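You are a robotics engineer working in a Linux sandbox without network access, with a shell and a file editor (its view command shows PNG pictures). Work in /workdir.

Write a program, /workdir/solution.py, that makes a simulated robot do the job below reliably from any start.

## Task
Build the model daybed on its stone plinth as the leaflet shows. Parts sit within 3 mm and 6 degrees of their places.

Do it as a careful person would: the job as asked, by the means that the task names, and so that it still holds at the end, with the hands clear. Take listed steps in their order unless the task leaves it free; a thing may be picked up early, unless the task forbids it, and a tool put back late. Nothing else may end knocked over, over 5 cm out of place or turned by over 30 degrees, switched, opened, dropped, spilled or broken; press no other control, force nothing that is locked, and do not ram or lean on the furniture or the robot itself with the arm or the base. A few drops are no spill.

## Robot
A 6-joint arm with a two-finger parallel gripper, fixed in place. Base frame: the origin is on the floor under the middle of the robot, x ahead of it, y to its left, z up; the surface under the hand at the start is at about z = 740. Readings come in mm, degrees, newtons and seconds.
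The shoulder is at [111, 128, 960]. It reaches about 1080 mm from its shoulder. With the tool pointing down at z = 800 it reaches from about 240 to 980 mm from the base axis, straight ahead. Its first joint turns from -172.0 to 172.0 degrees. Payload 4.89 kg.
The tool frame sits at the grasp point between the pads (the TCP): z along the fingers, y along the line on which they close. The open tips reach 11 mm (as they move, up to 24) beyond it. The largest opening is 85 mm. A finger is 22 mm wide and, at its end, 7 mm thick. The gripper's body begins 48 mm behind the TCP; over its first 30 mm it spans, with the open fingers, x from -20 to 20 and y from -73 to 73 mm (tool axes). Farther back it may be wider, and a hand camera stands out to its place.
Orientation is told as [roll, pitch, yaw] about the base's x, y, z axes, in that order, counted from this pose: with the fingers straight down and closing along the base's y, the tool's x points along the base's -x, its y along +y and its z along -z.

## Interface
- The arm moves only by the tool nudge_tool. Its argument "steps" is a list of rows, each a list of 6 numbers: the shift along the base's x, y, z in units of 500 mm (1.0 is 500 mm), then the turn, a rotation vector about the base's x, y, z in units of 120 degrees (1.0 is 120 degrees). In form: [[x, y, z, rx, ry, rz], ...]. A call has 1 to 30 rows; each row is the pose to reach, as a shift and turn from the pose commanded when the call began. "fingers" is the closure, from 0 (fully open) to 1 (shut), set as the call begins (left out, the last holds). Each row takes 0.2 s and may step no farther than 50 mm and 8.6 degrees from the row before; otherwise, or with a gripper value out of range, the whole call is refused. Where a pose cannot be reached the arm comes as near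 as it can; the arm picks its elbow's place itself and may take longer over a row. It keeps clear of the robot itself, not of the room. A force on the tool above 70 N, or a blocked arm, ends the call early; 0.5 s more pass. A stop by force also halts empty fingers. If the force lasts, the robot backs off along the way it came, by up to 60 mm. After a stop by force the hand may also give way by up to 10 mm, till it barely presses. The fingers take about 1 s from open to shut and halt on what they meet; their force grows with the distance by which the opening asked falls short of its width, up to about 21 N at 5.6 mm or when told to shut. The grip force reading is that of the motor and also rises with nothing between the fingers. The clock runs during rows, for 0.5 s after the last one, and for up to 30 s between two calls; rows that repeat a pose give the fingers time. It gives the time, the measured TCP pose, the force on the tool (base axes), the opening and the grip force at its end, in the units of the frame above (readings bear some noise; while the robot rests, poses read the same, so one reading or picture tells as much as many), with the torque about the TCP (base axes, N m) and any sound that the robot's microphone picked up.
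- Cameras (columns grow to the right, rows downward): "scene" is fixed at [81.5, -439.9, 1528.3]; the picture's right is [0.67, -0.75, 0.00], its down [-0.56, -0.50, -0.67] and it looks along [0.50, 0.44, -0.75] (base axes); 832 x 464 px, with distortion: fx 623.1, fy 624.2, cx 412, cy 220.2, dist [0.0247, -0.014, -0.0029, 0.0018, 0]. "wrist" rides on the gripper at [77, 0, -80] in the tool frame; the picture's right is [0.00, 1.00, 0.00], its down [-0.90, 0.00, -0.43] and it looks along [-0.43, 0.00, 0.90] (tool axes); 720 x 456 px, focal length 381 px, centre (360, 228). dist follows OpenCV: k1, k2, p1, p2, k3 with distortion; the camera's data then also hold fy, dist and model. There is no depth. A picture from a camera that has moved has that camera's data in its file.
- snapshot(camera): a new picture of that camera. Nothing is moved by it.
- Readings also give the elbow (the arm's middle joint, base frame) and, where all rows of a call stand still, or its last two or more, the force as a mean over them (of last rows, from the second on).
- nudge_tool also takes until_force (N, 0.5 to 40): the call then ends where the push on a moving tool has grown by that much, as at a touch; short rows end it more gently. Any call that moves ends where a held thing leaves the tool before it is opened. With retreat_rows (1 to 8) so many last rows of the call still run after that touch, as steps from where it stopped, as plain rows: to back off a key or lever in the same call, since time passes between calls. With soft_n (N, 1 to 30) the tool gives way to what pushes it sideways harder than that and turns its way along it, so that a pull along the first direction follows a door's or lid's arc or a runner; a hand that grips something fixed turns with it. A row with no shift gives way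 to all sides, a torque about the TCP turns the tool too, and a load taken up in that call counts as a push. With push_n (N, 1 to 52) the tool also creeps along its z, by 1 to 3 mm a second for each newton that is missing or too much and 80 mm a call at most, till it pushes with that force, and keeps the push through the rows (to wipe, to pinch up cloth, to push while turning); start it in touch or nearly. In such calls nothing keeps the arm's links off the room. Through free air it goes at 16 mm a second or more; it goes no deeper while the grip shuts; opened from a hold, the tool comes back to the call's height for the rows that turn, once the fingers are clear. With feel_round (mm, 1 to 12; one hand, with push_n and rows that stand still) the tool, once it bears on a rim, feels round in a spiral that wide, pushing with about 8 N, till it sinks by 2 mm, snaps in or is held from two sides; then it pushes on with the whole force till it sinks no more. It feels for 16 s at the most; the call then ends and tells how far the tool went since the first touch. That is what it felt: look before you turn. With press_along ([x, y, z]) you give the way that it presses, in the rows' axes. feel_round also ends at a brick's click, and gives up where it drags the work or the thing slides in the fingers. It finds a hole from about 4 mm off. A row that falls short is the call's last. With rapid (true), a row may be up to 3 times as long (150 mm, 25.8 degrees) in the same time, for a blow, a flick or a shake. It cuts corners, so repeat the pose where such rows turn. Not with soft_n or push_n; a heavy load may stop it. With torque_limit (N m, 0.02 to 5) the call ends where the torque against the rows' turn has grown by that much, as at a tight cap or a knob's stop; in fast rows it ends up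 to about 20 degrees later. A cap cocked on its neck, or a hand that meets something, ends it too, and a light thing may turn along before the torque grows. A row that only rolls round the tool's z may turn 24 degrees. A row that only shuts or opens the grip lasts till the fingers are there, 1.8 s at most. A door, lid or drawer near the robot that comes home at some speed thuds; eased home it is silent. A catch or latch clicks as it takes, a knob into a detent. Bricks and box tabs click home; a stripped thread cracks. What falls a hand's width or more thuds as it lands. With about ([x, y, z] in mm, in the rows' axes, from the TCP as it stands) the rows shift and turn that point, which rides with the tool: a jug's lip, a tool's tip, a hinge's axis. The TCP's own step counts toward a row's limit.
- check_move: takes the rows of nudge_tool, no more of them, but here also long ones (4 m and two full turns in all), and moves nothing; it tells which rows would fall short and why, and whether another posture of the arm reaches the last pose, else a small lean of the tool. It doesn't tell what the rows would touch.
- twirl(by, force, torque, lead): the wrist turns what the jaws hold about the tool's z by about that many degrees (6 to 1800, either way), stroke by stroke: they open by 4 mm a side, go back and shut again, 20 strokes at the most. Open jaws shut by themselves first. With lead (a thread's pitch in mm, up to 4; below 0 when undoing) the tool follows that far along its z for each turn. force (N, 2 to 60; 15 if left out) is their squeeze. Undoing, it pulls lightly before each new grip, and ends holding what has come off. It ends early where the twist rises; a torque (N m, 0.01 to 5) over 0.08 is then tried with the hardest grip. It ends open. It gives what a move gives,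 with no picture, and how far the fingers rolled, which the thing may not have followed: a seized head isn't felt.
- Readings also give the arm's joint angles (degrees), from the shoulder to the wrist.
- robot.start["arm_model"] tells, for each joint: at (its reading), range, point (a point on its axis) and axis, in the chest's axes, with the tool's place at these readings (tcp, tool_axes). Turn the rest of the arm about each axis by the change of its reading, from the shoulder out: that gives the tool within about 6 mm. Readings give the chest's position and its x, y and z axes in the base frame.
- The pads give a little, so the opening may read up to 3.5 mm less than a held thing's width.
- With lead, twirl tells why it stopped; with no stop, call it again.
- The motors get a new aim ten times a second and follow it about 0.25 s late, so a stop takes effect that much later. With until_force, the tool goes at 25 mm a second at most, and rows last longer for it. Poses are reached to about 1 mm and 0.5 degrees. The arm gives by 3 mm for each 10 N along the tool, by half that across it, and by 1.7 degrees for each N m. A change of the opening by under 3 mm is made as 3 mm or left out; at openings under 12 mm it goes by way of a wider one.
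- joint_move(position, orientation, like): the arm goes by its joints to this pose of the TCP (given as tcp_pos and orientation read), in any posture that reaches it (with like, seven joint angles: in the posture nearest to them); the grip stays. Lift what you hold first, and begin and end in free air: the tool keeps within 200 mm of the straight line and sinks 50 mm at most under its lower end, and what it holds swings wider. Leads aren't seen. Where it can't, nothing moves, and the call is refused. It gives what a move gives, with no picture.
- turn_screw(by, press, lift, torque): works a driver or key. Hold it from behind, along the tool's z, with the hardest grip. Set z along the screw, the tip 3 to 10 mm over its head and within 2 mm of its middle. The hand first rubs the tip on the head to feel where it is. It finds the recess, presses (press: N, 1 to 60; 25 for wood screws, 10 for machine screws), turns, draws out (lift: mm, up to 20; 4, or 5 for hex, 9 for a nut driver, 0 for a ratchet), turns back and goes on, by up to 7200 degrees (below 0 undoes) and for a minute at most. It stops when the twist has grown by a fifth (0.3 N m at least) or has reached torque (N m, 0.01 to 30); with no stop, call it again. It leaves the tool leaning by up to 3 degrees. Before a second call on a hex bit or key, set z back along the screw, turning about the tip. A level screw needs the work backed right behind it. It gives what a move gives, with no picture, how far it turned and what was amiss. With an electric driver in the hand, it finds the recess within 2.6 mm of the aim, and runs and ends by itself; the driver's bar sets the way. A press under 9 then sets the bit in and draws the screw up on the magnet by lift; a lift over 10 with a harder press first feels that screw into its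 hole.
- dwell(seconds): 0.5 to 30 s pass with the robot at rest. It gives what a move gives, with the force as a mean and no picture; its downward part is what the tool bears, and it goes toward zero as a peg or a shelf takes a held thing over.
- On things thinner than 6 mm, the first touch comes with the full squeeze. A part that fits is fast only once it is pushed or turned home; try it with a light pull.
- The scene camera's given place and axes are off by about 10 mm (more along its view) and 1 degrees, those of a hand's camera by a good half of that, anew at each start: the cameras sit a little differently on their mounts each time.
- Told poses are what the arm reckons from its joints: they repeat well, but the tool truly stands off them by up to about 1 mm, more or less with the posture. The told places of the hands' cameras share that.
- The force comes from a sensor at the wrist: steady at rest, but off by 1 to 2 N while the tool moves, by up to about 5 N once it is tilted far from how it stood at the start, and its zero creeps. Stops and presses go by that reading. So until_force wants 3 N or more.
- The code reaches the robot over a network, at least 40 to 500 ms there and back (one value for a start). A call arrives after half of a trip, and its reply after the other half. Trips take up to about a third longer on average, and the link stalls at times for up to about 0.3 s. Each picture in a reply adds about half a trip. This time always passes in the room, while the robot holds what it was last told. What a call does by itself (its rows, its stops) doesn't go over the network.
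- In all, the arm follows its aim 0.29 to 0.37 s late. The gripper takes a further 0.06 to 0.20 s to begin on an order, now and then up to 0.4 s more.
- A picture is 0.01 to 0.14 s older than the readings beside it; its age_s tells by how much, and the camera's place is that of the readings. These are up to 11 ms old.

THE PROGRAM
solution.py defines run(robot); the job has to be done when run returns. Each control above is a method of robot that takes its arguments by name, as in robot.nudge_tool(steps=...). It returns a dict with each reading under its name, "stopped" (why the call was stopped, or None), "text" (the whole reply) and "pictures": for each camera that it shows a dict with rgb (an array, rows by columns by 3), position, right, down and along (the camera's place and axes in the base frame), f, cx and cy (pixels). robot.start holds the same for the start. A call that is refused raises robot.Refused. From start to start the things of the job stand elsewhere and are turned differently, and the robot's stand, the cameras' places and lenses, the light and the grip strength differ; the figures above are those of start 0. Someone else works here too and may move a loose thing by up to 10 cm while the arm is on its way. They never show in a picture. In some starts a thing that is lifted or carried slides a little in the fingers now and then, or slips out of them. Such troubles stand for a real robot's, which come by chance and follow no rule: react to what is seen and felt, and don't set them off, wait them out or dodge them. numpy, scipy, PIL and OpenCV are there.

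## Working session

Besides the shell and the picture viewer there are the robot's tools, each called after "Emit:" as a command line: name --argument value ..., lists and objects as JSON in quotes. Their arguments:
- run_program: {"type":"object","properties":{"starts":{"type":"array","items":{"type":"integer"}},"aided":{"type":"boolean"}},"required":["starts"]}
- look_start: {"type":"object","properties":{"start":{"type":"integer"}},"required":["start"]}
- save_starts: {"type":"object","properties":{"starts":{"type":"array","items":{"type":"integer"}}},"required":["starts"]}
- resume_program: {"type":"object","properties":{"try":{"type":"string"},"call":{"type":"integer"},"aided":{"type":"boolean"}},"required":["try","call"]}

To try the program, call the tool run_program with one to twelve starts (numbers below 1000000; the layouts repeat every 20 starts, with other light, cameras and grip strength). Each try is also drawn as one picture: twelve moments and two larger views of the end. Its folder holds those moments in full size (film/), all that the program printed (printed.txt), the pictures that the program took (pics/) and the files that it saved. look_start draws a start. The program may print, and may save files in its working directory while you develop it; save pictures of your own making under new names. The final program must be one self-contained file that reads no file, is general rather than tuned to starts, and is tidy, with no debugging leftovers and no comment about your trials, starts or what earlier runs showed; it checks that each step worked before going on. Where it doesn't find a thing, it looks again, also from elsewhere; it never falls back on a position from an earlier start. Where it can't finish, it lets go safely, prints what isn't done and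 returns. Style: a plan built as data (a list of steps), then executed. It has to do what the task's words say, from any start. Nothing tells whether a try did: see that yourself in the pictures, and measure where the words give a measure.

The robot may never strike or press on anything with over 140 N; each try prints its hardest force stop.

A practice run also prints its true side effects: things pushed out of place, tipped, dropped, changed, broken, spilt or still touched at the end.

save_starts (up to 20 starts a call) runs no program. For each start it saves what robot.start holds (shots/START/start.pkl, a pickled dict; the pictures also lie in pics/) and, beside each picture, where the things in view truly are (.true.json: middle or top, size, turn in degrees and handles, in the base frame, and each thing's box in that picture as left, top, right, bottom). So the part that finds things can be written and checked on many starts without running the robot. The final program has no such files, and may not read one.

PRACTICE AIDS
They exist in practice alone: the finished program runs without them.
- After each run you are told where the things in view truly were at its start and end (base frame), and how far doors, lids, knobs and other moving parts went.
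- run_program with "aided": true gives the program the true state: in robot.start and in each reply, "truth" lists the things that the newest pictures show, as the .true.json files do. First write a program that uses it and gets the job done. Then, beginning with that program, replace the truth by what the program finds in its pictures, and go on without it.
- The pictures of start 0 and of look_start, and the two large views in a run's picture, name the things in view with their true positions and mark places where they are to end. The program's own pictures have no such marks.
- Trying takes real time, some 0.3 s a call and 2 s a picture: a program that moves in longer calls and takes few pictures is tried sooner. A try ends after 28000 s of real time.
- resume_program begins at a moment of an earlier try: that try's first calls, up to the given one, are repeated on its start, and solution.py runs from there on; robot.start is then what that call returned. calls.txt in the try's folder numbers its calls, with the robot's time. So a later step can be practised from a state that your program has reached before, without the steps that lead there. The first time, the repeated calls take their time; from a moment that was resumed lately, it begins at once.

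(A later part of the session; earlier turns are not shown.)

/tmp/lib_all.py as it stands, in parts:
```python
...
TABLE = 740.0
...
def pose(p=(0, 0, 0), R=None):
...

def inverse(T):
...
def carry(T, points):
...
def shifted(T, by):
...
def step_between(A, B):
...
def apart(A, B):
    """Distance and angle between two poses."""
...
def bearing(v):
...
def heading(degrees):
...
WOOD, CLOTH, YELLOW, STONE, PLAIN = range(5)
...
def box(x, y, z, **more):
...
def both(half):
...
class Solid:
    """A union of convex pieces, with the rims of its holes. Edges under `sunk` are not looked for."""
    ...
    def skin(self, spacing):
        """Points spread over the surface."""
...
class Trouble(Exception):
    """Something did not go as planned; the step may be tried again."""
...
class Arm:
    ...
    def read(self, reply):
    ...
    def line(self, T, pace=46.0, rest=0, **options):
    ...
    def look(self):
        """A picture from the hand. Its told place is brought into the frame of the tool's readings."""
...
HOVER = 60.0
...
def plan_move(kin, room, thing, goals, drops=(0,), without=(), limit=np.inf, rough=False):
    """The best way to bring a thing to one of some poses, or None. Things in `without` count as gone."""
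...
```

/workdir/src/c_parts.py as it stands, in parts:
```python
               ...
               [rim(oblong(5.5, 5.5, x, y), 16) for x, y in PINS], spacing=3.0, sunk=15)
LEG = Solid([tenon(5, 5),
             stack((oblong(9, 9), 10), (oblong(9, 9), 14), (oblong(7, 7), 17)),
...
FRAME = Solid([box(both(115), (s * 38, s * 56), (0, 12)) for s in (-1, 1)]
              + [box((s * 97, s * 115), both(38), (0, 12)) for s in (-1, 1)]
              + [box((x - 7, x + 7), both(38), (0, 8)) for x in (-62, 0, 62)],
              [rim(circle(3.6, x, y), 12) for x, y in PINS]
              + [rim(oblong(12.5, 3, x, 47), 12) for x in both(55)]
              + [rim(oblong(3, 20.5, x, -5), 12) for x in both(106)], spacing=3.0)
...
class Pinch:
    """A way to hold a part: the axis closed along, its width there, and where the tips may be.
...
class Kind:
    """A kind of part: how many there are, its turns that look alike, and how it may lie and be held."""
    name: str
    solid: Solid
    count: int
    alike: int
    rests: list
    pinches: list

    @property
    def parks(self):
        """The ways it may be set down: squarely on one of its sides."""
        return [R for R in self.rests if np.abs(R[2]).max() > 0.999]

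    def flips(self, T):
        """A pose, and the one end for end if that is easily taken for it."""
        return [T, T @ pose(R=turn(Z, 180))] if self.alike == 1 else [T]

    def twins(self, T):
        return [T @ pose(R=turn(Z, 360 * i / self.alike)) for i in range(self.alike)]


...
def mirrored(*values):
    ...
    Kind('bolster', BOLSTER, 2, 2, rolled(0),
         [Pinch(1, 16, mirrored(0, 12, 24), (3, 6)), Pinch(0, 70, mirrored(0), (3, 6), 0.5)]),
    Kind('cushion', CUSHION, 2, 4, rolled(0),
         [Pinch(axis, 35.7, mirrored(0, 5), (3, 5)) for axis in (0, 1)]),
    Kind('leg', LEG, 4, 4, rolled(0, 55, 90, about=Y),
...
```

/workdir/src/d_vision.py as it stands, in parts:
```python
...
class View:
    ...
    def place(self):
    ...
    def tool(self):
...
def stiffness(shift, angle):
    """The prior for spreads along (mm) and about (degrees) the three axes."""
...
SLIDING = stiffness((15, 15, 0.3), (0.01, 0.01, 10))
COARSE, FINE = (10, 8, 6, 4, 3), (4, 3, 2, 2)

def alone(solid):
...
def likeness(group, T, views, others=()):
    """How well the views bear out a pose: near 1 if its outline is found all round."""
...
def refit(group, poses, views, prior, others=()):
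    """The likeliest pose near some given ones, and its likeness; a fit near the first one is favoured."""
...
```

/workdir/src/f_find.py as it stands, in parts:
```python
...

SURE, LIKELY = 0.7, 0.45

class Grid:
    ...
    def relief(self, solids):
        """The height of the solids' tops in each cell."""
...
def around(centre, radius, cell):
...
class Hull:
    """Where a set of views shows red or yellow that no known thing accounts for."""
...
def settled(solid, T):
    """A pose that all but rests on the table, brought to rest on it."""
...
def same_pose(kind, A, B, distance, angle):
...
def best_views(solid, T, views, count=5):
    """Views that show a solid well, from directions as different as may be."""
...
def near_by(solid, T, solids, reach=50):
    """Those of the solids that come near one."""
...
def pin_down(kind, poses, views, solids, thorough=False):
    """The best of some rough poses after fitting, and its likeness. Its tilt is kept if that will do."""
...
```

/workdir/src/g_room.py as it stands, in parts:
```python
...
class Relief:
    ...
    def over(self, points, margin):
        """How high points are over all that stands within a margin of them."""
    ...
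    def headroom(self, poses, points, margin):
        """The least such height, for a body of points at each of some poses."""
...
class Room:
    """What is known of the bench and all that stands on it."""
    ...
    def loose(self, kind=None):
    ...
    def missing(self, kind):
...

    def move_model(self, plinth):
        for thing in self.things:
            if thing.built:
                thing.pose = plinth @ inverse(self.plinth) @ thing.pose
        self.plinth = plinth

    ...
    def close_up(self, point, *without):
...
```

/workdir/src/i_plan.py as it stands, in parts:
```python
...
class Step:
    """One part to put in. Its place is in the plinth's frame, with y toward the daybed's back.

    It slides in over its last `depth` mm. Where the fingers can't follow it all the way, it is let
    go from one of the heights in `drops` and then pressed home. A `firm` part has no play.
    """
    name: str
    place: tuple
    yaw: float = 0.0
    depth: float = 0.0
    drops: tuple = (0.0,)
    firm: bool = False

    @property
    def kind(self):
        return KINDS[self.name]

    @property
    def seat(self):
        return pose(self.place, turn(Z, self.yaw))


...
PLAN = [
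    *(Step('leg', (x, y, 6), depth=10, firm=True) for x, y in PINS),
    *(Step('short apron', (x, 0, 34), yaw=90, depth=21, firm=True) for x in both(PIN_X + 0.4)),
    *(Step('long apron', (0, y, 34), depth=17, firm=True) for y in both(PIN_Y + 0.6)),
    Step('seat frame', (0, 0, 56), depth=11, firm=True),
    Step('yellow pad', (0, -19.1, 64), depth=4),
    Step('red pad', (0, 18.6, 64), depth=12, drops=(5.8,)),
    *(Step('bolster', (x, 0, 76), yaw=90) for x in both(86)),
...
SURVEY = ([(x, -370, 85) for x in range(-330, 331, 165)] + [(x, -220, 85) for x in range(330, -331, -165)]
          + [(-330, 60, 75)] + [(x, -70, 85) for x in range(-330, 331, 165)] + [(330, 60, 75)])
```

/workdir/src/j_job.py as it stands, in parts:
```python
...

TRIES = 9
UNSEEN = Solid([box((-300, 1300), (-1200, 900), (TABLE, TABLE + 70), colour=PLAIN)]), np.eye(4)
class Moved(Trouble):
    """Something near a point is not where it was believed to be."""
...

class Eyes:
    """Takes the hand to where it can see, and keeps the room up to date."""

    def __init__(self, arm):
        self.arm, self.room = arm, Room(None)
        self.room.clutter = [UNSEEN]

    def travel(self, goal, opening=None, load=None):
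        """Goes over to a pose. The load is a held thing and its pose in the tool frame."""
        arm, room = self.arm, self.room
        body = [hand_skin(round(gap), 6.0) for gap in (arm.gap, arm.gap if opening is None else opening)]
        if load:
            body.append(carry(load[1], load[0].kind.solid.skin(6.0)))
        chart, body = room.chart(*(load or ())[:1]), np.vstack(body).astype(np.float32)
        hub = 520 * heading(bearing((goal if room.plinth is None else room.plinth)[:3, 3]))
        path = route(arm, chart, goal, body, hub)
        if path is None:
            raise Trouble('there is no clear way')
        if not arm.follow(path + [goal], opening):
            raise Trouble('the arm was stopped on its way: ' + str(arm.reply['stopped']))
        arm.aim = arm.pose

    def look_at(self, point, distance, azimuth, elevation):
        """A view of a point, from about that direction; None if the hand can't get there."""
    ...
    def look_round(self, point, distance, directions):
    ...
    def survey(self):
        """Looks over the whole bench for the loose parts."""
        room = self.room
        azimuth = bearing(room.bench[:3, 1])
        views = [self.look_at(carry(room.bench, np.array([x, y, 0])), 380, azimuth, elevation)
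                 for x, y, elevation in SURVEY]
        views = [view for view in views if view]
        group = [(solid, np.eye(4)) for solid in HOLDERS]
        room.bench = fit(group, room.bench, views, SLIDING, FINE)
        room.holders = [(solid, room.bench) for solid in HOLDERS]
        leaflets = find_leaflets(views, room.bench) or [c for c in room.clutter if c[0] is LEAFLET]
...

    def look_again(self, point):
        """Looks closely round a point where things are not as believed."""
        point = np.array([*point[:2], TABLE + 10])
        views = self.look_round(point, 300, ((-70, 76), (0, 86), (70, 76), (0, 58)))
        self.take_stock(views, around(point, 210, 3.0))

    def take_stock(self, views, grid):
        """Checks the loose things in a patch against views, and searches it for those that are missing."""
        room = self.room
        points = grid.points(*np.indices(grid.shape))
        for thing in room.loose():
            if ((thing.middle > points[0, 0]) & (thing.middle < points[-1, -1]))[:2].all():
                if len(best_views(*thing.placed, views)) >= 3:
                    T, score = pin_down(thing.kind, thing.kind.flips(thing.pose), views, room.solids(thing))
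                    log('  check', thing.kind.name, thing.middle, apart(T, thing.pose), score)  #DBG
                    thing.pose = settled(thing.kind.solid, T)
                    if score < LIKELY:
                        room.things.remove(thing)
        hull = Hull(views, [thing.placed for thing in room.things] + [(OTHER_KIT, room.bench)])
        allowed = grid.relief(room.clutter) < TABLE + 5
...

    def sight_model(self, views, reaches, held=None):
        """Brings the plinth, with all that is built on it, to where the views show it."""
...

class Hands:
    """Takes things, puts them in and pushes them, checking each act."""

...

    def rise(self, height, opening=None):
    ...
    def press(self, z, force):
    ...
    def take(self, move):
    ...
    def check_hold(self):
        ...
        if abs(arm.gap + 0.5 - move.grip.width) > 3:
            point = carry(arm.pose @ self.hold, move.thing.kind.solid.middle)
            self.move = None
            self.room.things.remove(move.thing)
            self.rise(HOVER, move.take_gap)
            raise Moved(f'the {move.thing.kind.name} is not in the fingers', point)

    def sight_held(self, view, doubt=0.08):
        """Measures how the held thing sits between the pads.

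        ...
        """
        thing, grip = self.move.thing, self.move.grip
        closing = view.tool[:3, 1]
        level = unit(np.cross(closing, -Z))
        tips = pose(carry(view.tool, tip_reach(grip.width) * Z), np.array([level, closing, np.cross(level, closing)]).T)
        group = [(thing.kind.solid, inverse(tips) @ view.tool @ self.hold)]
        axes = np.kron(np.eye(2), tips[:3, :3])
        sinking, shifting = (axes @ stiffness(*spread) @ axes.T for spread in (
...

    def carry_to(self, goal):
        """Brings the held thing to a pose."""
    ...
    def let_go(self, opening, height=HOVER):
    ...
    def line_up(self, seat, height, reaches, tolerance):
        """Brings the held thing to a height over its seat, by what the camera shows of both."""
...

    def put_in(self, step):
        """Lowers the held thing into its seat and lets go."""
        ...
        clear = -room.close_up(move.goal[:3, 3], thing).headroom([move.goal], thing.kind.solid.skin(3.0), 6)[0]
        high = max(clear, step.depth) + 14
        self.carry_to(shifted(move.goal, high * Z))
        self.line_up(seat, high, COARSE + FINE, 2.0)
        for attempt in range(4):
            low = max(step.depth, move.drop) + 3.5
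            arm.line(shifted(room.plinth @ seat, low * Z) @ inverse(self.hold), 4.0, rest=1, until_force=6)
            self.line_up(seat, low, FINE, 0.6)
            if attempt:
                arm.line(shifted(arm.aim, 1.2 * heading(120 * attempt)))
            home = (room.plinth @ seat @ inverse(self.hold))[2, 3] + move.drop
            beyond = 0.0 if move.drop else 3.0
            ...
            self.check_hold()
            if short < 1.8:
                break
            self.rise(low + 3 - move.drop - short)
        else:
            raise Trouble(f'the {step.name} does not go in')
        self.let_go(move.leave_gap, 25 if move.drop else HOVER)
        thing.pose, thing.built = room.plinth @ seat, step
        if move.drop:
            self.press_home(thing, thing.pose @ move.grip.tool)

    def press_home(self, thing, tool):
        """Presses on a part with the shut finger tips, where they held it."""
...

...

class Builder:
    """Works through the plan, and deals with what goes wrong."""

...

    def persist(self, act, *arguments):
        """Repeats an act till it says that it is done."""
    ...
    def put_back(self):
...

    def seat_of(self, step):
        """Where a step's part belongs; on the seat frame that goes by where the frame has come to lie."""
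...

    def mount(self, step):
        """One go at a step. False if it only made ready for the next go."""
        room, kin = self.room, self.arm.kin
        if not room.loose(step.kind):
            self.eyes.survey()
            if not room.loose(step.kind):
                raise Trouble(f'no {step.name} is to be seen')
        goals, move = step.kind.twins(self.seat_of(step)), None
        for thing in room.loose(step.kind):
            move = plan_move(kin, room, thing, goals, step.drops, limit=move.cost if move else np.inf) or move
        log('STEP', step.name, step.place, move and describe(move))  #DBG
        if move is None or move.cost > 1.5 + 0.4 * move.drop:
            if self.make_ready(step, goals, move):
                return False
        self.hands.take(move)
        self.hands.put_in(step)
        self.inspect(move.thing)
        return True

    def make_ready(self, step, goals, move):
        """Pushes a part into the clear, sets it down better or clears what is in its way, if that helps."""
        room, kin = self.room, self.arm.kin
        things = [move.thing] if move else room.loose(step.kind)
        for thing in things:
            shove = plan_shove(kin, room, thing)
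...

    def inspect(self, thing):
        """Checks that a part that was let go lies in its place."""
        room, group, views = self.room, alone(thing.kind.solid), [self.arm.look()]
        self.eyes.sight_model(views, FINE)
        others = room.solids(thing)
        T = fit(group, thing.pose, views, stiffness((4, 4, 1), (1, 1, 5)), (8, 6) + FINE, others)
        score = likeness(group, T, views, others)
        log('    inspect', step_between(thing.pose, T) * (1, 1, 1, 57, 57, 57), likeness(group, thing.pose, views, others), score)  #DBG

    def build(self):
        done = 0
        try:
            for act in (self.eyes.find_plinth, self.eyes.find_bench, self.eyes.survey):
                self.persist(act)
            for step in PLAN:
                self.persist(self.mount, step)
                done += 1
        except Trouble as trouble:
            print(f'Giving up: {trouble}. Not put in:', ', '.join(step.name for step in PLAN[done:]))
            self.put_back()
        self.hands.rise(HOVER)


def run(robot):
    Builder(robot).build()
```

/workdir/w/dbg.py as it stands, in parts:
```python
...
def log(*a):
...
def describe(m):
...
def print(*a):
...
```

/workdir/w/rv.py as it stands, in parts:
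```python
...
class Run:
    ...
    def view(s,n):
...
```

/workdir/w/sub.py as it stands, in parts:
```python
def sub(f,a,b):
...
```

```bash
cd /workdir && cp -r src w/src_v1 && python3 - <<'E'
exec(open('w/sub.py').read())
J='src/j_job.py'
# kinds with vague outlines
sub('src/c_parts.py','''    """A kind of part: how many there are, its turns that look alike, and how it may lie and be held."""
''','''    """A kind of part: how many there are, its turns that look alike, and how it may lie and be held.

    A `blurry` part shows too soft an outline to be measured between the fingers.
    """
''')
sub('src/c_parts.py','''    pinches: list

''','''    pinches: list
    blurry: bool = False

''')
sub('src/c_parts.py',"Pinch(0, 70, mirrored(0), (3, 6), 0.5)]),","Pinch(0, 70, mirrored(0), (3, 6), 0.5)], blurry=True),")
sub('src/c_parts.py',"(3, 5)) for axis in (0, 1)]),","(3, 5)) for axis in (0, 1)], blurry=True),")
sub('src/g_room.py','''    def move_model(self, plinth):''','''    def open_steps(self, plan):
        return [step for step in plan if not any(thing.built is step for thing in self.things)]

    def seat_of(self, step):
        """Where a step's part belongs; on the seat frame that goes by where the frame has come to lie."""
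        frames = [t for t in self.things if t.built and t.built is not step and t.kind.solid is FRAME]
        return (frames[0].pose @ inverse(frames[0].built.seat) if frames else self.plinth) @ step.seat

    def in_place(self, step, T):
        return same_pose(step.kind, T, self.seat_of(step), 2.0, 4.0)

    def on_plinth(self, thing):
        return bool(near_by(*thing.placed, [(PLINTH_SPACE, self.plinth)], 3))

    def move_model(self, plinth):''')
sub('src/c_parts.py','''LEG = Solid(''','''PLINTH_SPACE = Solid([box(both(130), both(70), (0, 200), colour=PLAIN)])
LEG = Solid(''')
sub(J,'''        self.arm, self.room = arm, Room(None)
''','''        self.arm, self.room, self.surveys = arm, Room(None), 0
''')
sub(J,'''        """Looks over the whole bench for the loose parts."""
        room = self.room
        azimuth = bearing(room.bench[:3, 1])
        views = [self.look_at(carry(room.bench, np.array([x, y, 0])), 380, azimuth, elevation)
                 for x, y, elevation in SURVEY]
''','''        """Looks over the whole bench for the loose parts, each time from other angles."""
        room = self.room
        turned, lower = ((0, 0), (35, 12), (-35, 12))[self.surveys % 3]
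        self.surveys += 1
        azimuth = bearing(room.bench[:3, 1]) + turned
        views = [self.look_at(carry(room.bench, np.array([x, y, 0])), 380, azimuth, elevation - lower)
                 for x, y, elevation in SURVEY]
''')
sub(J,'''        point = np.array([*point[:2], TABLE + 10])
        views = self.look_round(point, 300, ((-70, 76), (0, 86), (70, 76), (0, 58)))
        self.take_stock(views, around(point, 210, 3.0))

    def take_stock(self, views, grid):
        """Checks the loose things in a patch against views, and searches it for those that are missing."""
        room = self.room
        points = grid.points(*np.indices(grid.shape))
        for thing in room.loose():
            if ((thing.middle > points[0, 0]) & (thing.middle < points[-1, -1]))[:2].all():
                if len(best_views(*thing.placed, views)) >= 3:
                    T, score = pin_down(thing.kind, thing.kind.flips(thing.pose), views, room.solids(thing))
                    log('  check', thing.kind.name, thing.middle, apart(T, thing.pose), score)  #DBG
                    thing.pose = settled(thing.kind.solid, T)
                    if score < LIKELY:
                        room.things.remove(thing)
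''','''        point = np.array([*point[:2], around(point, 20, 4.0).relief(self.room.solids()).mean() + 10])
        point[2] = min(point[2], TABLE + 80)
        views = self.look_round(point, 300, ((-70, 76), (0, 86), (70, 76), (0, 58)))
        if np.linalg.norm(point - self.room.plinth[:3, 3]) < 170:
            self.sight_model(views, FINE)
        self.take_stock(views, around(point, 210, 3.0), suspect)

    def hunt(self, kind):
        """Looks farther afield while a part of a kind is missing."""
        if self.room.missing(kind):
            self.look_again(self.room.plinth[:3, 3])
        if self.room.missing(kind):
            self.survey()

    def check(self, thing, views):
        """Corrects by some views what is believed of a thing. A built part only counts as loose on good grounds."""
        room, kind = self.room, thing.kind
        solids = room.solids(thing)
        T, score = pin_down(kind, kind.flips(thing.pose), views, solids, thorough=not thing.built)
        log('  check', kind.name, thing.middle, step_between(thing.pose, T) * (1, 1, 1, 57, 57, 57), score)  #DBG
        if thing.built:
            seat = min(kind.twins(room.seat_of(thing.built)), key=lambda twin: apart(twin, thing.pose)[1])
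            seated = likeness(alone(kind.solid), seat, best_views(kind.solid, seat, views), near_by(*thing.placed, solids))
            log('    seated', seated, step_between(seat, T) * (1, 1, 1, 57, 57, 57))  #DBG
            if room.in_place(thing.built, T) and score > FAINT:
                thing.pose = T if score > SURE else thing.pose
                return
            if seated > max(score - 0.12, FAINT):
                return
            thing.built = None
        thing.pose = settled(kind.solid, T)
        if score < LIKELY:
            room.things.remove(thing)

    def take_stock(self, views, grid, suspect=None):
        """Checks the movable things in a patch against views, and searches it for those that are missing."""
        room = self.room
        points = grid.points(*np.indices(grid.shape))
        for thing in list(room.things):
            inside = ((thing.middle > points[0, 0]) & (thing.middle < points[-1, -1]))[:2].all()
            movable = thing is suspect or not (thing.built and thing.built.depth)
            if inside and movable and len(best_views(*thing.placed, views)) >= 3:
                self.check(thing, views)
''')
sub(J,"def look_again(self, point):","def look_again(self, point, suspect=None):")
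sub('src/f_find.py',"SURE, LIKELY = 0.7, 0.45","SURE, LIKELY, FAINT = 0.7, 0.45, 0.25")
sub(J,'''            point = carry(arm.pose @ self.hold, move.thing.kind.solid.middle)
            self.move = None
            self.room.things.remove(move.thing)
            self.rise(HOVER, move.take_gap)
            raise Moved(f'the {move.thing.kind.name} is not in the fingers', point)
''','''            thing, self.move = move.thing, None
            thing.pose = arm.pose @ self.hold
            point = thing.middle
            if np.linalg.norm((thing.pose - move.goal)[:2, 3]) < 15:
                thing.pose = move.goal
            else:
                self.room.things.remove(thing)
            self.rise(HOVER, move.take_gap)
            raise Moved(f'the {thing.kind.name} is not in the fingers', point)
''')
sub(J,'''        thing, grip = self.move.thing, self.move.grip
        closing = view.tool[:3, 1]
''','''        thing, grip = self.move.thing, self.move.grip
        thing.pose = view.tool @ self.hold
        if thing.kind.blurry:
            return 0.0
        closing = view.tool[:3, 1]
''')
sub(J,'''        high = max(clear, step.depth) + 14
''','''        high = max(clear + 14, step.depth + 14, 24)
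''')
sub(J,'''        for attempt in range(4):
            low = max(step.depth, move.drop) + 3.5
            arm.line(shifted(room.plinth @ seat, low * Z) @ inverse(self.hold), 4.0, rest=1, until_force=6)
            self.line_up(seat, low, FINE, 0.6)
            if attempt:
                arm.line(shifted(arm.aim, 1.2 * heading(120 * attempt)))
''','''        low = max(step.depth, move.drop) + 4
        for attempt in range(6 if step.depth else 1):
            above = shifted(room.plinth @ seat, low * Z) @ inverse(self.hold)
            arm.line(above, 4.0, rest=1, until_force=6)
            if arm.pose[2, 3] > above[2, 3] + 2:
                self.rise(8)
                self.sight_held(arm.look())
                if attempt or not step.depth:
                    raise Moved(f'something is in the way of the {step.name}', move.goal[:3, 3])
                continue
            self.line_up(seat, low, FINE, 0.6 if step.depth else 1.0)
            if attempt > 1:
                arm.line(shifted(arm.aim, 1.0 * heading(90 * attempt)))
''')
sub(J,'''            if short < 1.8:
                break
            self.rise(low + 3 - move.drop - short)
        else:
            raise Trouble(f'the {step.name} does not go in')
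        self.let_go(move.leave_gap, 25 if move.drop else HOVER)
        thing.pose, thing.built = room.plinth @ seat, step
        if move.drop:
            self.press_home(thing, thing.pose @ move.grip.tool)
''','''            if short < step.slack:
                break
            self.rise(low + 3 - move.drop - short)
            self.sight_held(arm.look())
        else:
            raise Moved(f'the {step.name} does not go in', move.goal[:3, 3])
        unsure = move.drop or (step.firm and short > 1.2)
        self.let_go(move.leave_gap, 25 if unsure else HOVER)
        thing.pose, thing.built = room.plinth @ seat, step
        if unsure:
            self.press_home(thing, thing.pose @ move.grip.tool)
''')
sub('src/i_plan.py','''    go from one of the heights in `drops` and then pressed home. A `firm` part has no play.
''','''    go from one of the heights in `drops` and then pressed home. A `firm` part has no play. It counts
    as in if it comes to bear less than `slack` above its place.
''')
sub('src/i_plan.py','''    firm: bool = False
''','''    firm: bool = False
    slack: float = 4.5
''')
sub('src/i_plan.py',"depth=17, firm=True)","depth=17, firm=True, slack=2.5)")
sub('src/i_plan.py',"depth=11, firm=True)","depth=11, firm=True, slack=2.5)")
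sub('src/i_plan.py',"(0, -19.1, 64), depth=4)","(0, -19.1, 64), depth=4, slack=2.5)")
sub('src/i_plan.py',"depth=12, drops=(5.8,))","depth=12, drops=(5.8,), slack=2.5)")
s=open(J).read()
a=s.index("    def seat_of(self, step):"); b=s.index("    def make_ready(")
s=s[:a]+'''    def mount(self, step):
        """One go at a step. False if it only made ready for the next go."""
        room, kin = self.room, self.arm.kin
        self.eyes.hunt(step.kind)
        things = [thing for thing in room.loose(step.kind) if room.on_plinth(thing)] or room.loose(step.kind)
        if not things:
            raise Trouble(f'no {step.name} is to be seen')
        goals, move = step.kind.twins(room.seat_of(step)), None
        for thing in things:
            if room.in_place(step, thing.pose):
                thing.built = step
                return True
            move = plan_move(kin, room, thing, goals, step.drops, limit=move.cost if move else np.inf) or move
        log('STEP', step.name, step.place, move and describe(move))  #DBG
        if move is None or move.cost > 1.5 + 0.4 * move.drop:
            if self.make_ready(step, [move.thing] if move else things, goals, move):
                return False
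        self.hands.take(move)
        self.hands.put_in(step)
        self.inspect(move.thing)
        return bool(move.thing.built)

'''+s[b:]
s=s.replace("def make_ready(self, step, goals, move):","def make_ready(self, step, things, goals, move):").replace("        things = [move.thing] if move else room.loose(step.kind)\n","")
a=s.index("    def inspect(self, thing):"); b=s.index("def run(robot):")
s=s[:a]+'''    def inspect(self, thing):
        """Checks that a part that was let go lies in its place; in doubt it is looked at from all sides."""
        room, group, views = self.room, alone(thing.kind.solid), [self.arm.look()]
        self.eyes.sight_model(views, FINE)
        T, score = refit(group, [thing.pose], views, SEATED, near_by(*thing.placed, room.solids(thing)))
        log('    inspect', step_between(thing.pose, T) * (1, 1, 1, 57, 57, 57), likeness(group, thing.pose, views, near_by(*thing.placed, room.solids(thing))), score)  #DBG
        if score < LIKELY or not room.in_place(thing.built, T):
            self.eyes.look_again(thing.middle, thing)
        elif score > SURE:
            thing.pose = T

    def next_step(self):
        """Does the first step that is open; with none left, looks the whole model over."""
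        steps = self.room.open_steps(PLAN)
        if steps:
            self.persist(self.mount, steps[0])
            return False
        self.persist(self.eyes.look_again, self.room.plinth[:3, 3])
        return not self.room.open_steps(PLAN)

    def build(self):
        try:
            for act in (self.eyes.find_plinth, self.eyes.find_bench, self.eyes.survey):
                self.persist(act)
            if not any(self.next_step() for _ in range(len(PLAN) + TRIES)):
                raise Trouble('parts keep leaving their places')
        except Trouble as trouble:
            print(f'Giving up: {trouble}. Not put in:', ', '.join(step.name for step in self.room.open_steps(PLAN)))
            self.put_back()
        self.hands.rise(HOVER)


'''+s[b:]
s=s.replace("TRIES = 9","TRIES = 10")
open(J,'w').write(s)
sub('src/d_vision.py',"COARSE, FINE =","SEATED = stiffness((4, 4, 1), (1, 1, 5))\nCOARSE, FINE =")
sub(J,"""            raise Trouble('the arm was stopped on its way: ' + str(arm.reply['stopped']))
""","""            log('  !travel', step_between(goal, arm.pose), arm.force, arm.reply['text'][:300])  #DBG
            raise Trouble('the arm was stopped on its way')
""")
E
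./build.sh w/dbg.py && echo ok; grep -n "leg\|plinth" w/all.txt | head -12
```

```text
ok
2:   stone plinth [574.0, 81.0, 748.0] [260.0, 140.0, 16.0] -91.0 0 [740.0, 756.0] 
3:   model leg [697.0, -79.0, 770.0] [18.0, 18.0, 61.0] 59.0 0 [740.0, 801.0] 
4:   model leg [596.0, -344.0, 770.0] [18.0, 18.0, 61.0] -73.0 0 [740.0, 801.0] 
5:   model leg [818.0, -234.0, 770.0] [18.0, 18.0, 61.0] -10.0 0 [740.0, 801.0] 
6:   model leg [423.0, 185.0, 770.0] [18.0, 18.0, 61.0] -143.0 0 [740.0, 801.0] 
19:   stone plinth [596.0, 139.0, 748.0] [260.0, 140.0, 16.0] 26.0 0 [740.0, 756.0] 
20:   model leg [559.0, 306.0, 770.0] [18.0, 18.0, 61.0] -171.0 0 [740.0, 801.0] 
21:   model leg [860.0, -20.0, 770.0] [18.0, 18.0, 61.0] 58.0 0 [740.0, 801.0] 
22:   model leg [696.0, -210.0, 770.0] [18.0, 18.0, 61.0] -64.0 0 [740.0, 801.0] 
23:   model leg [678.0, -153.0, 770.0] [18.0, 18.0, 61.0] -178.0 0 [740.0, 801.0] 
36:   stone plinth [578.0, 191.0, 748.0] [260.0, 140.0, 16.0] -89.0 0 [740.0, 756.0] 
37:   model leg [402.0, 143.0, 770.0] [18.0, 18.0, 61.0] -11.0 0 [740.0, 801.0] Traceback (most recent call last):
  File "<stdin>", line 4, in <module>
  File "<string>", line 3, in sub
FileNotFoundError: [Errno 2] No such file or directory: '/workdir/src/src/c_parts.py'
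```

```bash
cd /workdir && cat w/sub.py; d=$(ls -td /tmp/bash_jobs.*/* | sed -n 2p); ls -la $d; grep -l "PLINTH_SPACE" -r /tmp/bash_jobs.* 2>/dev/null
```

```text
def sub(f,a,b):
    f='/workdir/src/'+f if not f.startswith('/') else f
    s=open(f).read(); assert s.count(a)==1,(f,a,s.count(a)); open(f,'w').write(s.replace(a,b))
total 132
drwxr-xr-x  8 agent agent  4096 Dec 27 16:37 .
drwxr-xr-x 22 root  root   4096 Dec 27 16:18 ..
-rwxr-xr-x  1 agent agent   152 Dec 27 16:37 build.sh
drwxr-xr-x  2 agent agent  4096 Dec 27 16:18 pics
drwxr-xr-x 17 agent agent  4096 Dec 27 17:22 runs
drwxr-xr-x 22 agent agent  4096 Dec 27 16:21 shots
-rw-r--r--  1 agent agent 91193 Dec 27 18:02 solution.py
drwxr-xr-x  2 agent agent  4096 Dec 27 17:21 src
drwxr-xr-x  3 agent agent  4096 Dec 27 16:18 start0
drwxr-xr-x  3 agent agent  4096 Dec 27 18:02 w
```

```bash
cd /workdir && cat > w/sub.py <<'E'
def sub(f,a,b):
    f=f if f.startswith('/') else '/workdir/src/'+f.replace('src/','')
    s=open(f).read()
    if s.count(a)!=1: print('SUB FAILED',f,s.count(a),repr(a[:70])); return
    open(f,'w').write(s.replace(a,b))
E
python3 - <<'E'
exec(open('w/sub.py').read())
sub('c_parts.py','''    """A kind of part: how many there are, its turns that look alike, and how it may lie and be held."""
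''','''    """A kind of part: how many there are, its turns that look alike, and how it may lie and be held.

    A `blurry` part shows too soft an outline to be measured between the fingers.
    """
''')
sub('c_parts.py','''    pinches: list

''','''    pinches: list
    blurry: bool = False

''')
sub('c_parts.py',"Pinch(0, 70, mirrored(0), (3, 6), 0.5)]),","Pinch(0, 70, mirrored(0), (3, 6), 0.5)], blurry=True),")
sub('c_parts.py',"(3, 5)) for axis in (0, 1)]),","(3, 5)) for axis in (0, 1)], blurry=True),")
sub('g_room.py','''    def move_model(self, plinth):''','''    def open_steps(self, plan):
        return [step for step in plan if not any(thing.built is step for thing in self.things)]

    def seat_of(self, step):
        """Where a step's part belongs; on the seat frame that goes by where the frame has come to lie."""
        frames = [t for t in self.things if t.built and t.built is not step and t.kind.solid is FRAME]
        return (frames[0].pose @ inverse(frames[0].built.seat) if frames else self.plinth) @ step.seat

    def in_place(self, step, T):
        return same_pose(step.kind, T, self.seat_of(step), 2.0, 4.0)

    def on_plinth(self, thing):
        return bool(near_by(*thing.placed, [(PLINTH_SPACE, self.plinth)], 3))

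    def move_model(self, plinth):''')
sub('c_parts.py','''LEG = Solid(''','''PLINTH_SPACE = Solid([box(both(130), both(70), (0, 200), colour=PLAIN)])
LEG = Solid(''')
sub('f_find.py',"SURE, LIKELY = 0.7, 0.45","SURE, LIKELY, FAINT = 0.7, 0.45, 0.25")
sub('i_plan.py','''    go from one of the heights in `drops` and then pressed home. A `firm` part has no play.
''','''    go from one of the heights in `drops` and then pressed home. A `firm` part has no play. It counts
    as in if it comes to bear less than `slack` above its place.
''')
sub('i_plan.py','''    firm: bool = False
''','''    firm: bool = False
    slack: float = 4.5
''')
sub('i_plan.py',"depth=17, firm=True)","depth=17, firm=True, slack=2.5)")
sub('i_plan.py',"depth=11, firm=True)","depth=11, firm=True, slack=2.5)")
sub('i_plan.py',"(0, -19.1, 64), depth=4)","(0, -19.1, 64), depth=4, slack=2.5)")
sub('i_plan.py',"depth=12, drops=(5.8,))","depth=12, drops=(5.8,), slack=2.5)")
sub('d_vision.py',"COARSE, FINE =","SEATED = stiffness((4, 4, 1), (1, 1, 5))\nCOARSE, FINE =")
s=open('src/j_job.py').read()
a,b,c=s.index('class Eyes:'),s.index('class Hands:'),s.index('class Builder:')
open('src/j_eyes.py','w').write(s[:b]); open('src/k_hands.py','w').write(s[b:c]); open('src/l_job.py','w').write(s[c:])
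import os; os.remove('src/j_job.py')
J='j_eyes.py'
sub(J,"TRIES = 9","TRIES = 10")
sub(J,'''        self.arm, self.room = arm, Room(None)
''','''        self.arm, self.room, self.surveys = arm, Room(None), 0
''')
sub(J,"""            raise Trouble('the arm was stopped on its way: ' + str(arm.reply['stopped']))
""","""            log('  !travel', step_between(goal, arm.pose), arm.force, arm.reply['text'][:300])  #DBG
            raise Trouble('the arm was stopped on its way')
""")
sub(J,'''        """Looks over the whole bench for the loose parts."""
        room = self.room
        azimuth = bearing(room.bench[:3, 1])
        views = [self.look_at(carry(room.bench, np.array([x, y, 0])), 380, azimuth, elevation)
''','''        """Looks over the whole bench for the loose parts, each time from other angles."""
        room = self.room
        turned, lower = ((0, 0), (35, 12), (-35, 12))[self.surveys % 3]
        self.surveys += 1
        azimuth = bearing(room.bench[:3, 1]) + turned
        views = [self.look_at(carry(room.bench, np.array([x, y, 0])), 380, azimuth, elevation - lower)
''')
s=open('src/'+J).read()
a,b=s.index('    def look_again('),s.index('        hull = Hull(views, [thing.placed')
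s=s[:a]+'''    def look_again(self, point, suspect=None):
        """Looks closely round a point where things may not be as believed."""
        room = self.room
        point = np.array([*point[:2], min(around(point, 20, 4.0).relief(room.solids()).mean() + 10, TABLE + 80)])
        views = self.look_round(point, 300, ((-70, 76), (0, 86), (70, 76), (0, 58)))
        if np.linalg.norm(point - room.plinth[:3, 3]) < 170:
            self.sight_model(views, FINE)
        self.take_stock(views, around(point, 210, 3.0), suspect)

    def hunt(self, kind):
        """Looks farther afield while a part of a kind is missing."""
        if self.room.missing(kind):
            self.look_again(self.room.plinth[:3, 3])
        if self.room.missing(kind):
            self.survey()

    def check(self, thing, views):
        """Corrects by some views what is believed of a thing. It takes good grounds to count a built one as loose."""
        room, kind = self.room, thing.kind
        solids = near_by(*thing.placed, room.solids(thing))
        T, score = pin_down(kind, kind.flips(thing.pose), views, solids, thorough=not thing.built)
        log('  check', kind.name, thing.middle, step_between(thing.pose, T) * (1, 1, 1, 57, 57, 57), score)  #DBG
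        if thing.built:
            seat = min(kind.twins(room.seat_of(thing.built)), key=lambda twin: apart(twin, thing.pose)[1])
            seated = likeness(alone(kind.solid), seat, best_views(kind.solid, seat, views), solids)
            log('    seated', seated, step_between(seat, T) * (1, 1, 1, 57, 57, 57))  #DBG
            if room.in_place(thing.built, T) and score > FAINT:
                thing.pose = T if score > SURE else thing.pose
                return
            if seated > max(score - 0.12, FAINT):
                return
            thing.built = None
        thing.pose = settled(kind.solid, T)
        if score < LIKELY:
            room.things.remove(thing)

    def take_stock(self, views, grid, suspect=None):
        """Checks the movable things in a patch against views, and searches it for those that are missing."""
        room = self.room
        points = grid.points(*np.indices(grid.shape))
        for thing in list(room.things):
            inside = ((thing.middle > points[0, 0]) & (thing.middle < points[-1, -1]))[:2].all()
            movable = thing is suspect or not (thing.built and thing.built.depth)
            if inside and movable and len(best_views(*thing.placed, views)) >= 3:
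                self.check(thing, views)
'''+s[b:]
open('src/'+J,'w').write(s)
J='k_hands.py'
sub(J,'''            point = carry(arm.pose @ self.hold, move.thing.kind.solid.middle)
            self.move = None
            self.room.things.remove(move.thing)
            self.rise(HOVER, move.take_gap)
            raise Moved(f'the {move.thing.kind.name} is not in the fingers', point)
''','''            thing, self.move = move.thing, None
            thing.pose = arm.pose @ self.hold
            point = thing.middle
            log('  !lost', thing.kind.name, point, 'goal', move.goal[:3, 3], 'gap', arm.gap)  #DBG
            if np.linalg.norm((thing.pose - move.goal)[:2, 3]) < 15:
                thing.pose = move.goal
            else:
                self.room.things.remove(thing)
            self.rise(HOVER, move.take_gap)
            raise Moved(f'the {thing.kind.name} is not in the fingers', point)
''')
sub(J,'''        thing, grip = self.move.thing, self.move.grip
        closing = view.tool[:3, 1]
''','''        thing, grip = self.move.thing, self.move.grip
        thing.pose = view.tool @ self.hold
        if thing.kind.blurry:
            return 0.0
        closing = view.tool[:3, 1]
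''')
s=open('src/'+J).read()
a,b=s.index('    def put_in('),s.index('    def press_home(')
s=s[:a]+'''    def try_seat(self, step, seat, nudge):
        """One go at pushing the held thing home from just over its seat. Returns how far short it ends."""
        arm, room, drop = self.arm, self.room, self.move.drop
        low = max(step.depth, drop) + 4
        above = shifted(room.plinth @ seat, low * Z) @ inverse(self.hold)
        arm.line(above, 4.0, rest=1, until_force=6)
        self.check_hold()
        if arm.pose[2, 3] > above[2, 3] + 2:
            log('    in: blocked', arm.pose[2, 3] - above[2, 3])  #DBG
            return low - drop + arm.pose[2, 3] - above[2, 3]
        self.line_up(seat, low, FINE, 0.6 if step.depth else 1.0)
        if nudge.any():
            arm.line(shifted(arm.aim, nudge))
        home = (room.plinth @ seat @ inverse(self.hold))[2, 3] + drop
        beyond = 0.0 if drop else 3.0
        short = self.press(home - beyond, 9.0 if step.firm else 4.0) - beyond
        log('    in', 'short', short, 'force', arm.force, 'at', step_between(room.plinth @ seat, arm.pose @ self.hold) * (1, 1, 1, 57, 57, 57))  #DBG
        self.check_hold()
        return short

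    def put_in(self, step):
        """Lowers the held thing into its seat and lets go."""
        room, move = self.room, self.move
        thing = move.thing
        seat = inverse(room.plinth) @ move.goal
        clear = -room.close_up(move.goal[:3, 3], thing).headroom([move.goal], thing.kind.solid.skin(3.0), 6)[0]
        high = max(clear + 14, step.depth + 14, 24)
        self.carry_to(shifted(move.goal, high * Z))
        self.line_up(seat, high, COARSE + FINE, 2.0)
        for attempt in range(6 if step.depth else 2):
            short = self.try_seat(step, seat, (attempt > 1) * heading(90 * attempt))
            if short < step.slack:
                break
            self.rise(max(step.depth + 8 - move.drop - short, 8))
            self.sight_held(self.arm.look())
        else:
            raise Moved(f'the {step.name} does not go in', move.goal[:3, 3])
        unsure = move.drop or (step.firm and short > 1.2)
        self.let_go(move.leave_gap, 25 if unsure else HOVER)
        thing.pose, thing.built = room.plinth @ seat, step
        if unsure:
            self.press_home(thing, thing.pose @ move.grip.tool)

'''+s[b:]
open('src/'+J,'w').write(s)
J='l_job.py'
s=open('src/'+J).read()
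a=s.index("    def seat_of(self, step):"); b=s.index("    def make_ready(")
s=s[:a]+'''    def mount(self, step):
        """One go at a step. False if it only made ready for the next go."""
        room, kin = self.room, self.arm.kin
        self.eyes.hunt(step.kind)
        things = [thing for thing in room.loose(step.kind) if room.on_plinth(thing)] or room.loose(step.kind)
        if not things:
            raise Trouble(f'no {step.name} is to be seen')
        goals, move = step.kind.twins(room.seat_of(step)), None
        for thing in things:
            if room.in_place(step, thing.pose):
                thing.built = step
                return True
            move = plan_move(kin, room, thing, goals, step.drops, limit=move.cost if move else np.inf) or move
        log('STEP', step.name, step.place, move and describe(move))  #DBG
        if move is None or move.cost > 1.5 + 0.4 * move.drop:
            if self.make_ready(step, [move.thing] if move else things, goals, move):
                return False
        self.hands.take(move)
        self.hands.put_in(step)
        self.inspect(move.thing)
        return bool(move.thing.built)

'''+s[b:]
s=s.replace("def make_ready(self, step, goals, move):","def make_ready(self, step, things, goals, move):").replace("        things = [move.thing] if move else room.loose(step.kind)\n","")
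a=s.index("    def inspect(self, thing):"); b=s.index("def run(robot):")
s=s[:a]+'''    def inspect(self, thing):
        """Checks that a part that was let go lies in its place; in doubt it is looked at from all sides."""
        room, group, views = self.room, alone(thing.kind.solid), [self.arm.look()]
        self.eyes.sight_model(views, FINE)
        others = near_by(*thing.placed, room.solids(thing))
        T, score = refit(group, [thing.pose], views, SEATED, others)
        log('    inspect', step_between(thing.pose, T) * (1, 1, 1, 57, 57, 57), likeness(group, thing.pose, views, others), score)  #DBG
        if score < LIKELY or not room.in_place(thing.built, T):
            self.eyes.look_again(thing.middle, thing)
        elif score > SURE:
            thing.pose = T

    def advance(self):
        """Does the first step that is open; with none left, looks the model over. True if all is well."""
        steps = self.room.open_steps(PLAN)
        if steps:
            self.persist(self.mount, steps[0])
            return False
        self.persist(self.eyes.look_again, self.room.plinth[:3, 3])
        return not self.room.open_steps(PLAN)

    def build(self):
        try:
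            for act in (self.eyes.find_plinth, self.eyes.find_bench, self.eyes.survey):
                self.persist(act)
            if not any(self.advance() for _ in range(len(PLAN) + TRIES)):
                raise Trouble('parts keep leaving their places')
        except Trouble as trouble:
            print(f'Giving up: {trouble}. Not put in:', ', '.join(step.name for step in self.room.open_steps(PLAN)))
            self.put_back()
        self.hands.rise(HOVER)


'''+s[b:]
open('src/'+J,'w').write(s)
E
./build.sh w/dbg.py && echo ok; grep "plinth\|backrest" w/all.txt | awk '{print $2,$9}' | paste - - | tr '\n' ';'
```

```text
ok
plinth -91.0	backrest -90.0;plinth 26.0	backrest -90.0;plinth -89.0	backrest -90.0;plinth -92.0	backrest -90.0;plinth -91.0	backrest -90.0;plinth -90.0	backrest -90.0;plinth -92.0	backrest -90.0;plinth -135.0	backrest -135.0;plinth 130.0	backrest -90.0;plinth -90.0	backrest -90.0;plinth 178.0	backrest -90.0;plinth 17.0	backrest -90.0;plinth -91.0	backrest -90.0;plinth -2.0	backrest -135.0;plinth -90.0	backrest -90.0;plinth -175.0	backrest -90.0;plinth -92.0	backrest -90.0;plinth -88.0	backrest -90.0;plinth -64.0	backrest -135.0;plinth -90.0	backrest -90.0;
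```

Emit:
run_program --starts '[0,3]'

```text
start 0: the program ran to its end; ended at 1161 s after 647 calls; force stops 0; side effects: none; picture: runs/012_start0/film.png
truly, at the start (base frame, mm): stone plinth middle [574.0, 81.0, 748.0], turned -91.0 degrees; model leg middle [697.0, -79.0, 770.0], turned 59.0 degrees; model leg middle [596.0, -344.0, 770.0], turned -73.0 degrees; model leg middle [818.0, -234.0, 770.0], turned -10.0 degrees; model leg middle [423.0, 185.0, 770.0], turned -143.0 degrees; short apron middle [561.0, -242.0, 751.0], turned -1.0 degrees; long apron middle [700.0, 83.0, 756.0], turned -90.0 degrees; short apron middle [815.0, -142.0, 761.0], turned -90.0 degrees; long apron middle [750.0, 83.0, 756.0], turned -90.0 degrees; seat frame middle [604.0, 307.0, 746.0], turned -5.0 degrees; yellow model pad middle [653.0, 415.0, 746.0], turned 3.0 degrees; red model pad middle [608.0, 500.0, 746.0], turned 1.0 degrees; model backrest middle [805.0, 83.0, 764.0], turned -90.0 degrees; model armrest middle [555.0, -166.0, 760.0], turned 0.0 degrees; model armrest middle [555.0, -212.0, 760.0], turned 0.0 degrees; model bolster middle [676.0, -182.0, 747.0], turned -48.0 degrees
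truly, at the end (base frame, mm): stone plinth middle [574.0, 81.0, 748.0], turned -91.0 degrees; model leg middle [530.0, 186.0, 776.0], turned 89.0 degrees; model leg middle [616.0, -24.0, 776.0], turned 88.0 degrees; model leg middle [526.0, -22.0, 776.0], turned 179.0 degrees; short apron middle [571.0, -23.0, 785.0], turned 179.0 degrees; long apron middle [528.0, 82.0, 785.0], turned -91.0 degrees; seat frame middle [574.0, 81.0, 802.0], turned -91.0 degrees; yellow model pad middle [555.0, 80.0, 811.0], turned 89.0 degrees; red model pad middle [592.0, 80.0, 810.0], turned -91.0 degrees; model backrest middle [805.0, 83.0, 764.0], turned -90.0 degrees; model armrest middle [555.0, -166.0, 760.0], turned 0.0 degrees; model armrest middle [555.0, -212.0, 760.0], turned 0.0 degrees; model bolster middle [577.0, 167.0, 823.0], turned 89.0 degrees; model cushion middle [655.0, -274.0, 747.0], turned 158.0 degrees; model bolster middle [573.0, -6.0, 827.0], turned -92.0 degrees; model cushion middle [730.0, -262.0, 747.0], turned 15.0 degrees
Giving up: it cannot be brought into a good position. Not put in: bolster, bolster, cushion, cushion, backrest, armrest, armrest

start 3: the program ran to its end; ended at 876 s after 540 calls; force stops 0; side effects: none; picture: runs/012_start3/film.png
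truly, at the start (base frame, mm): stone plinth middle [626.0, 185.0, 748.0], turned -92.0 degrees; model leg middle [769.0, 17.0, 770.0], turned -104.0 degrees; model leg middle [526.0, -137.0, 770.0], turned 76.0 degrees; model leg middle [724.0, -127.0, 770.0], turned 95.0 degrees; model leg middle [470.0, 140.0, 770.0], turned -146.0 degrees; short apron middle [925.0, -171.0, 751.0], turned -70.0 degrees; long apron middle [750.0, 183.0, 756.0], turned -90.0 degrees; short apron middle [838.0, -49.0, 754.0], turned -149.0 degrees; long apron middle [800.0, 183.0, 756.0], turned -90.0 degrees; seat frame middle [633.0, 412.0, 746.0], turned 3.0 degrees; yellow model pad middle [671.0, 517.0, 746.0], turned 3.0 degrees; red model pad middle [709.0, 586.0, 746.0], turned 176.0 degrees; model backrest middle [855.0, 183.0, 764.0], turned -90.0 degrees; model armrest middle [605.0, -66.0, 760.0], turned 0.0 degrees; model armrest middle [605.0, -112.0, 760.0], turned 0.0 degrees; model bolster middle [729.0, -67.0, 747.0], turned -94.0 degrees
truly, at the end (base frame, mm): stone plinth middle [626.0, 185.0, 748.0], turned -92.0 degrees; model leg middle [668.0, 80.0, 776.0], turned 178.0 degrees; model leg middle [579.0, 83.0, 776.0], turned 88.0 degrees; model leg middle [585.0, 290.0, 776.0], turned 178.0 degrees; short apron middle [624.0, 81.0, 785.0], turned 178.0 degrees; seat frame middle [627.0, 185.0, 802.0], turned -91.0 degrees; yellow model pad middle [608.0, 186.0, 810.0], turned -91.0 degrees; red model pad middle [645.0, 185.0, 810.0], turned 89.0 degrees; model backrest middle [674.0, 184.0, 820.0], turned 89.0 degrees; model armrest middle [624.0, 291.0, 816.0], turned -1.0 degrees; model armrest middle [619.0, 79.0, 816.0], turned -1.0 degrees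; model bolster middle [630.0, 272.0, 823.0], turned -91.0 degrees; model cushion middle [626.0, 137.0, 823.0], turned 88.0 degrees; model bolster middle [626.0, 101.0, 823.0], turned -92.0 degrees; model cushion middle [628.0, 236.0, 823.0], turned 179.0 degrees; model table middle [627.0, 185.0, 828.0], turned -92.0 degrees
Trying again: the seat frame is not in the fingers
Trying again: the plinth is not where it was
Trying again: there is no way to take the bolster
Trying again: there is no way to take the bolster
Trying again: there is no way to take the bolster
Trying again: there is no way to take the bolster
Trying again: there is no way to take the bolster
Trying again: there is no way to take the bolster
Trying again: there is no way to take the bolster
Trying again: there is no way to take the bolster
Trying again: there is no way to take the bolster
Trying again: there is no way to take the bolster
Giving up: there is no way to take the bolster. Not put in: bolster, bolster, cushion
```

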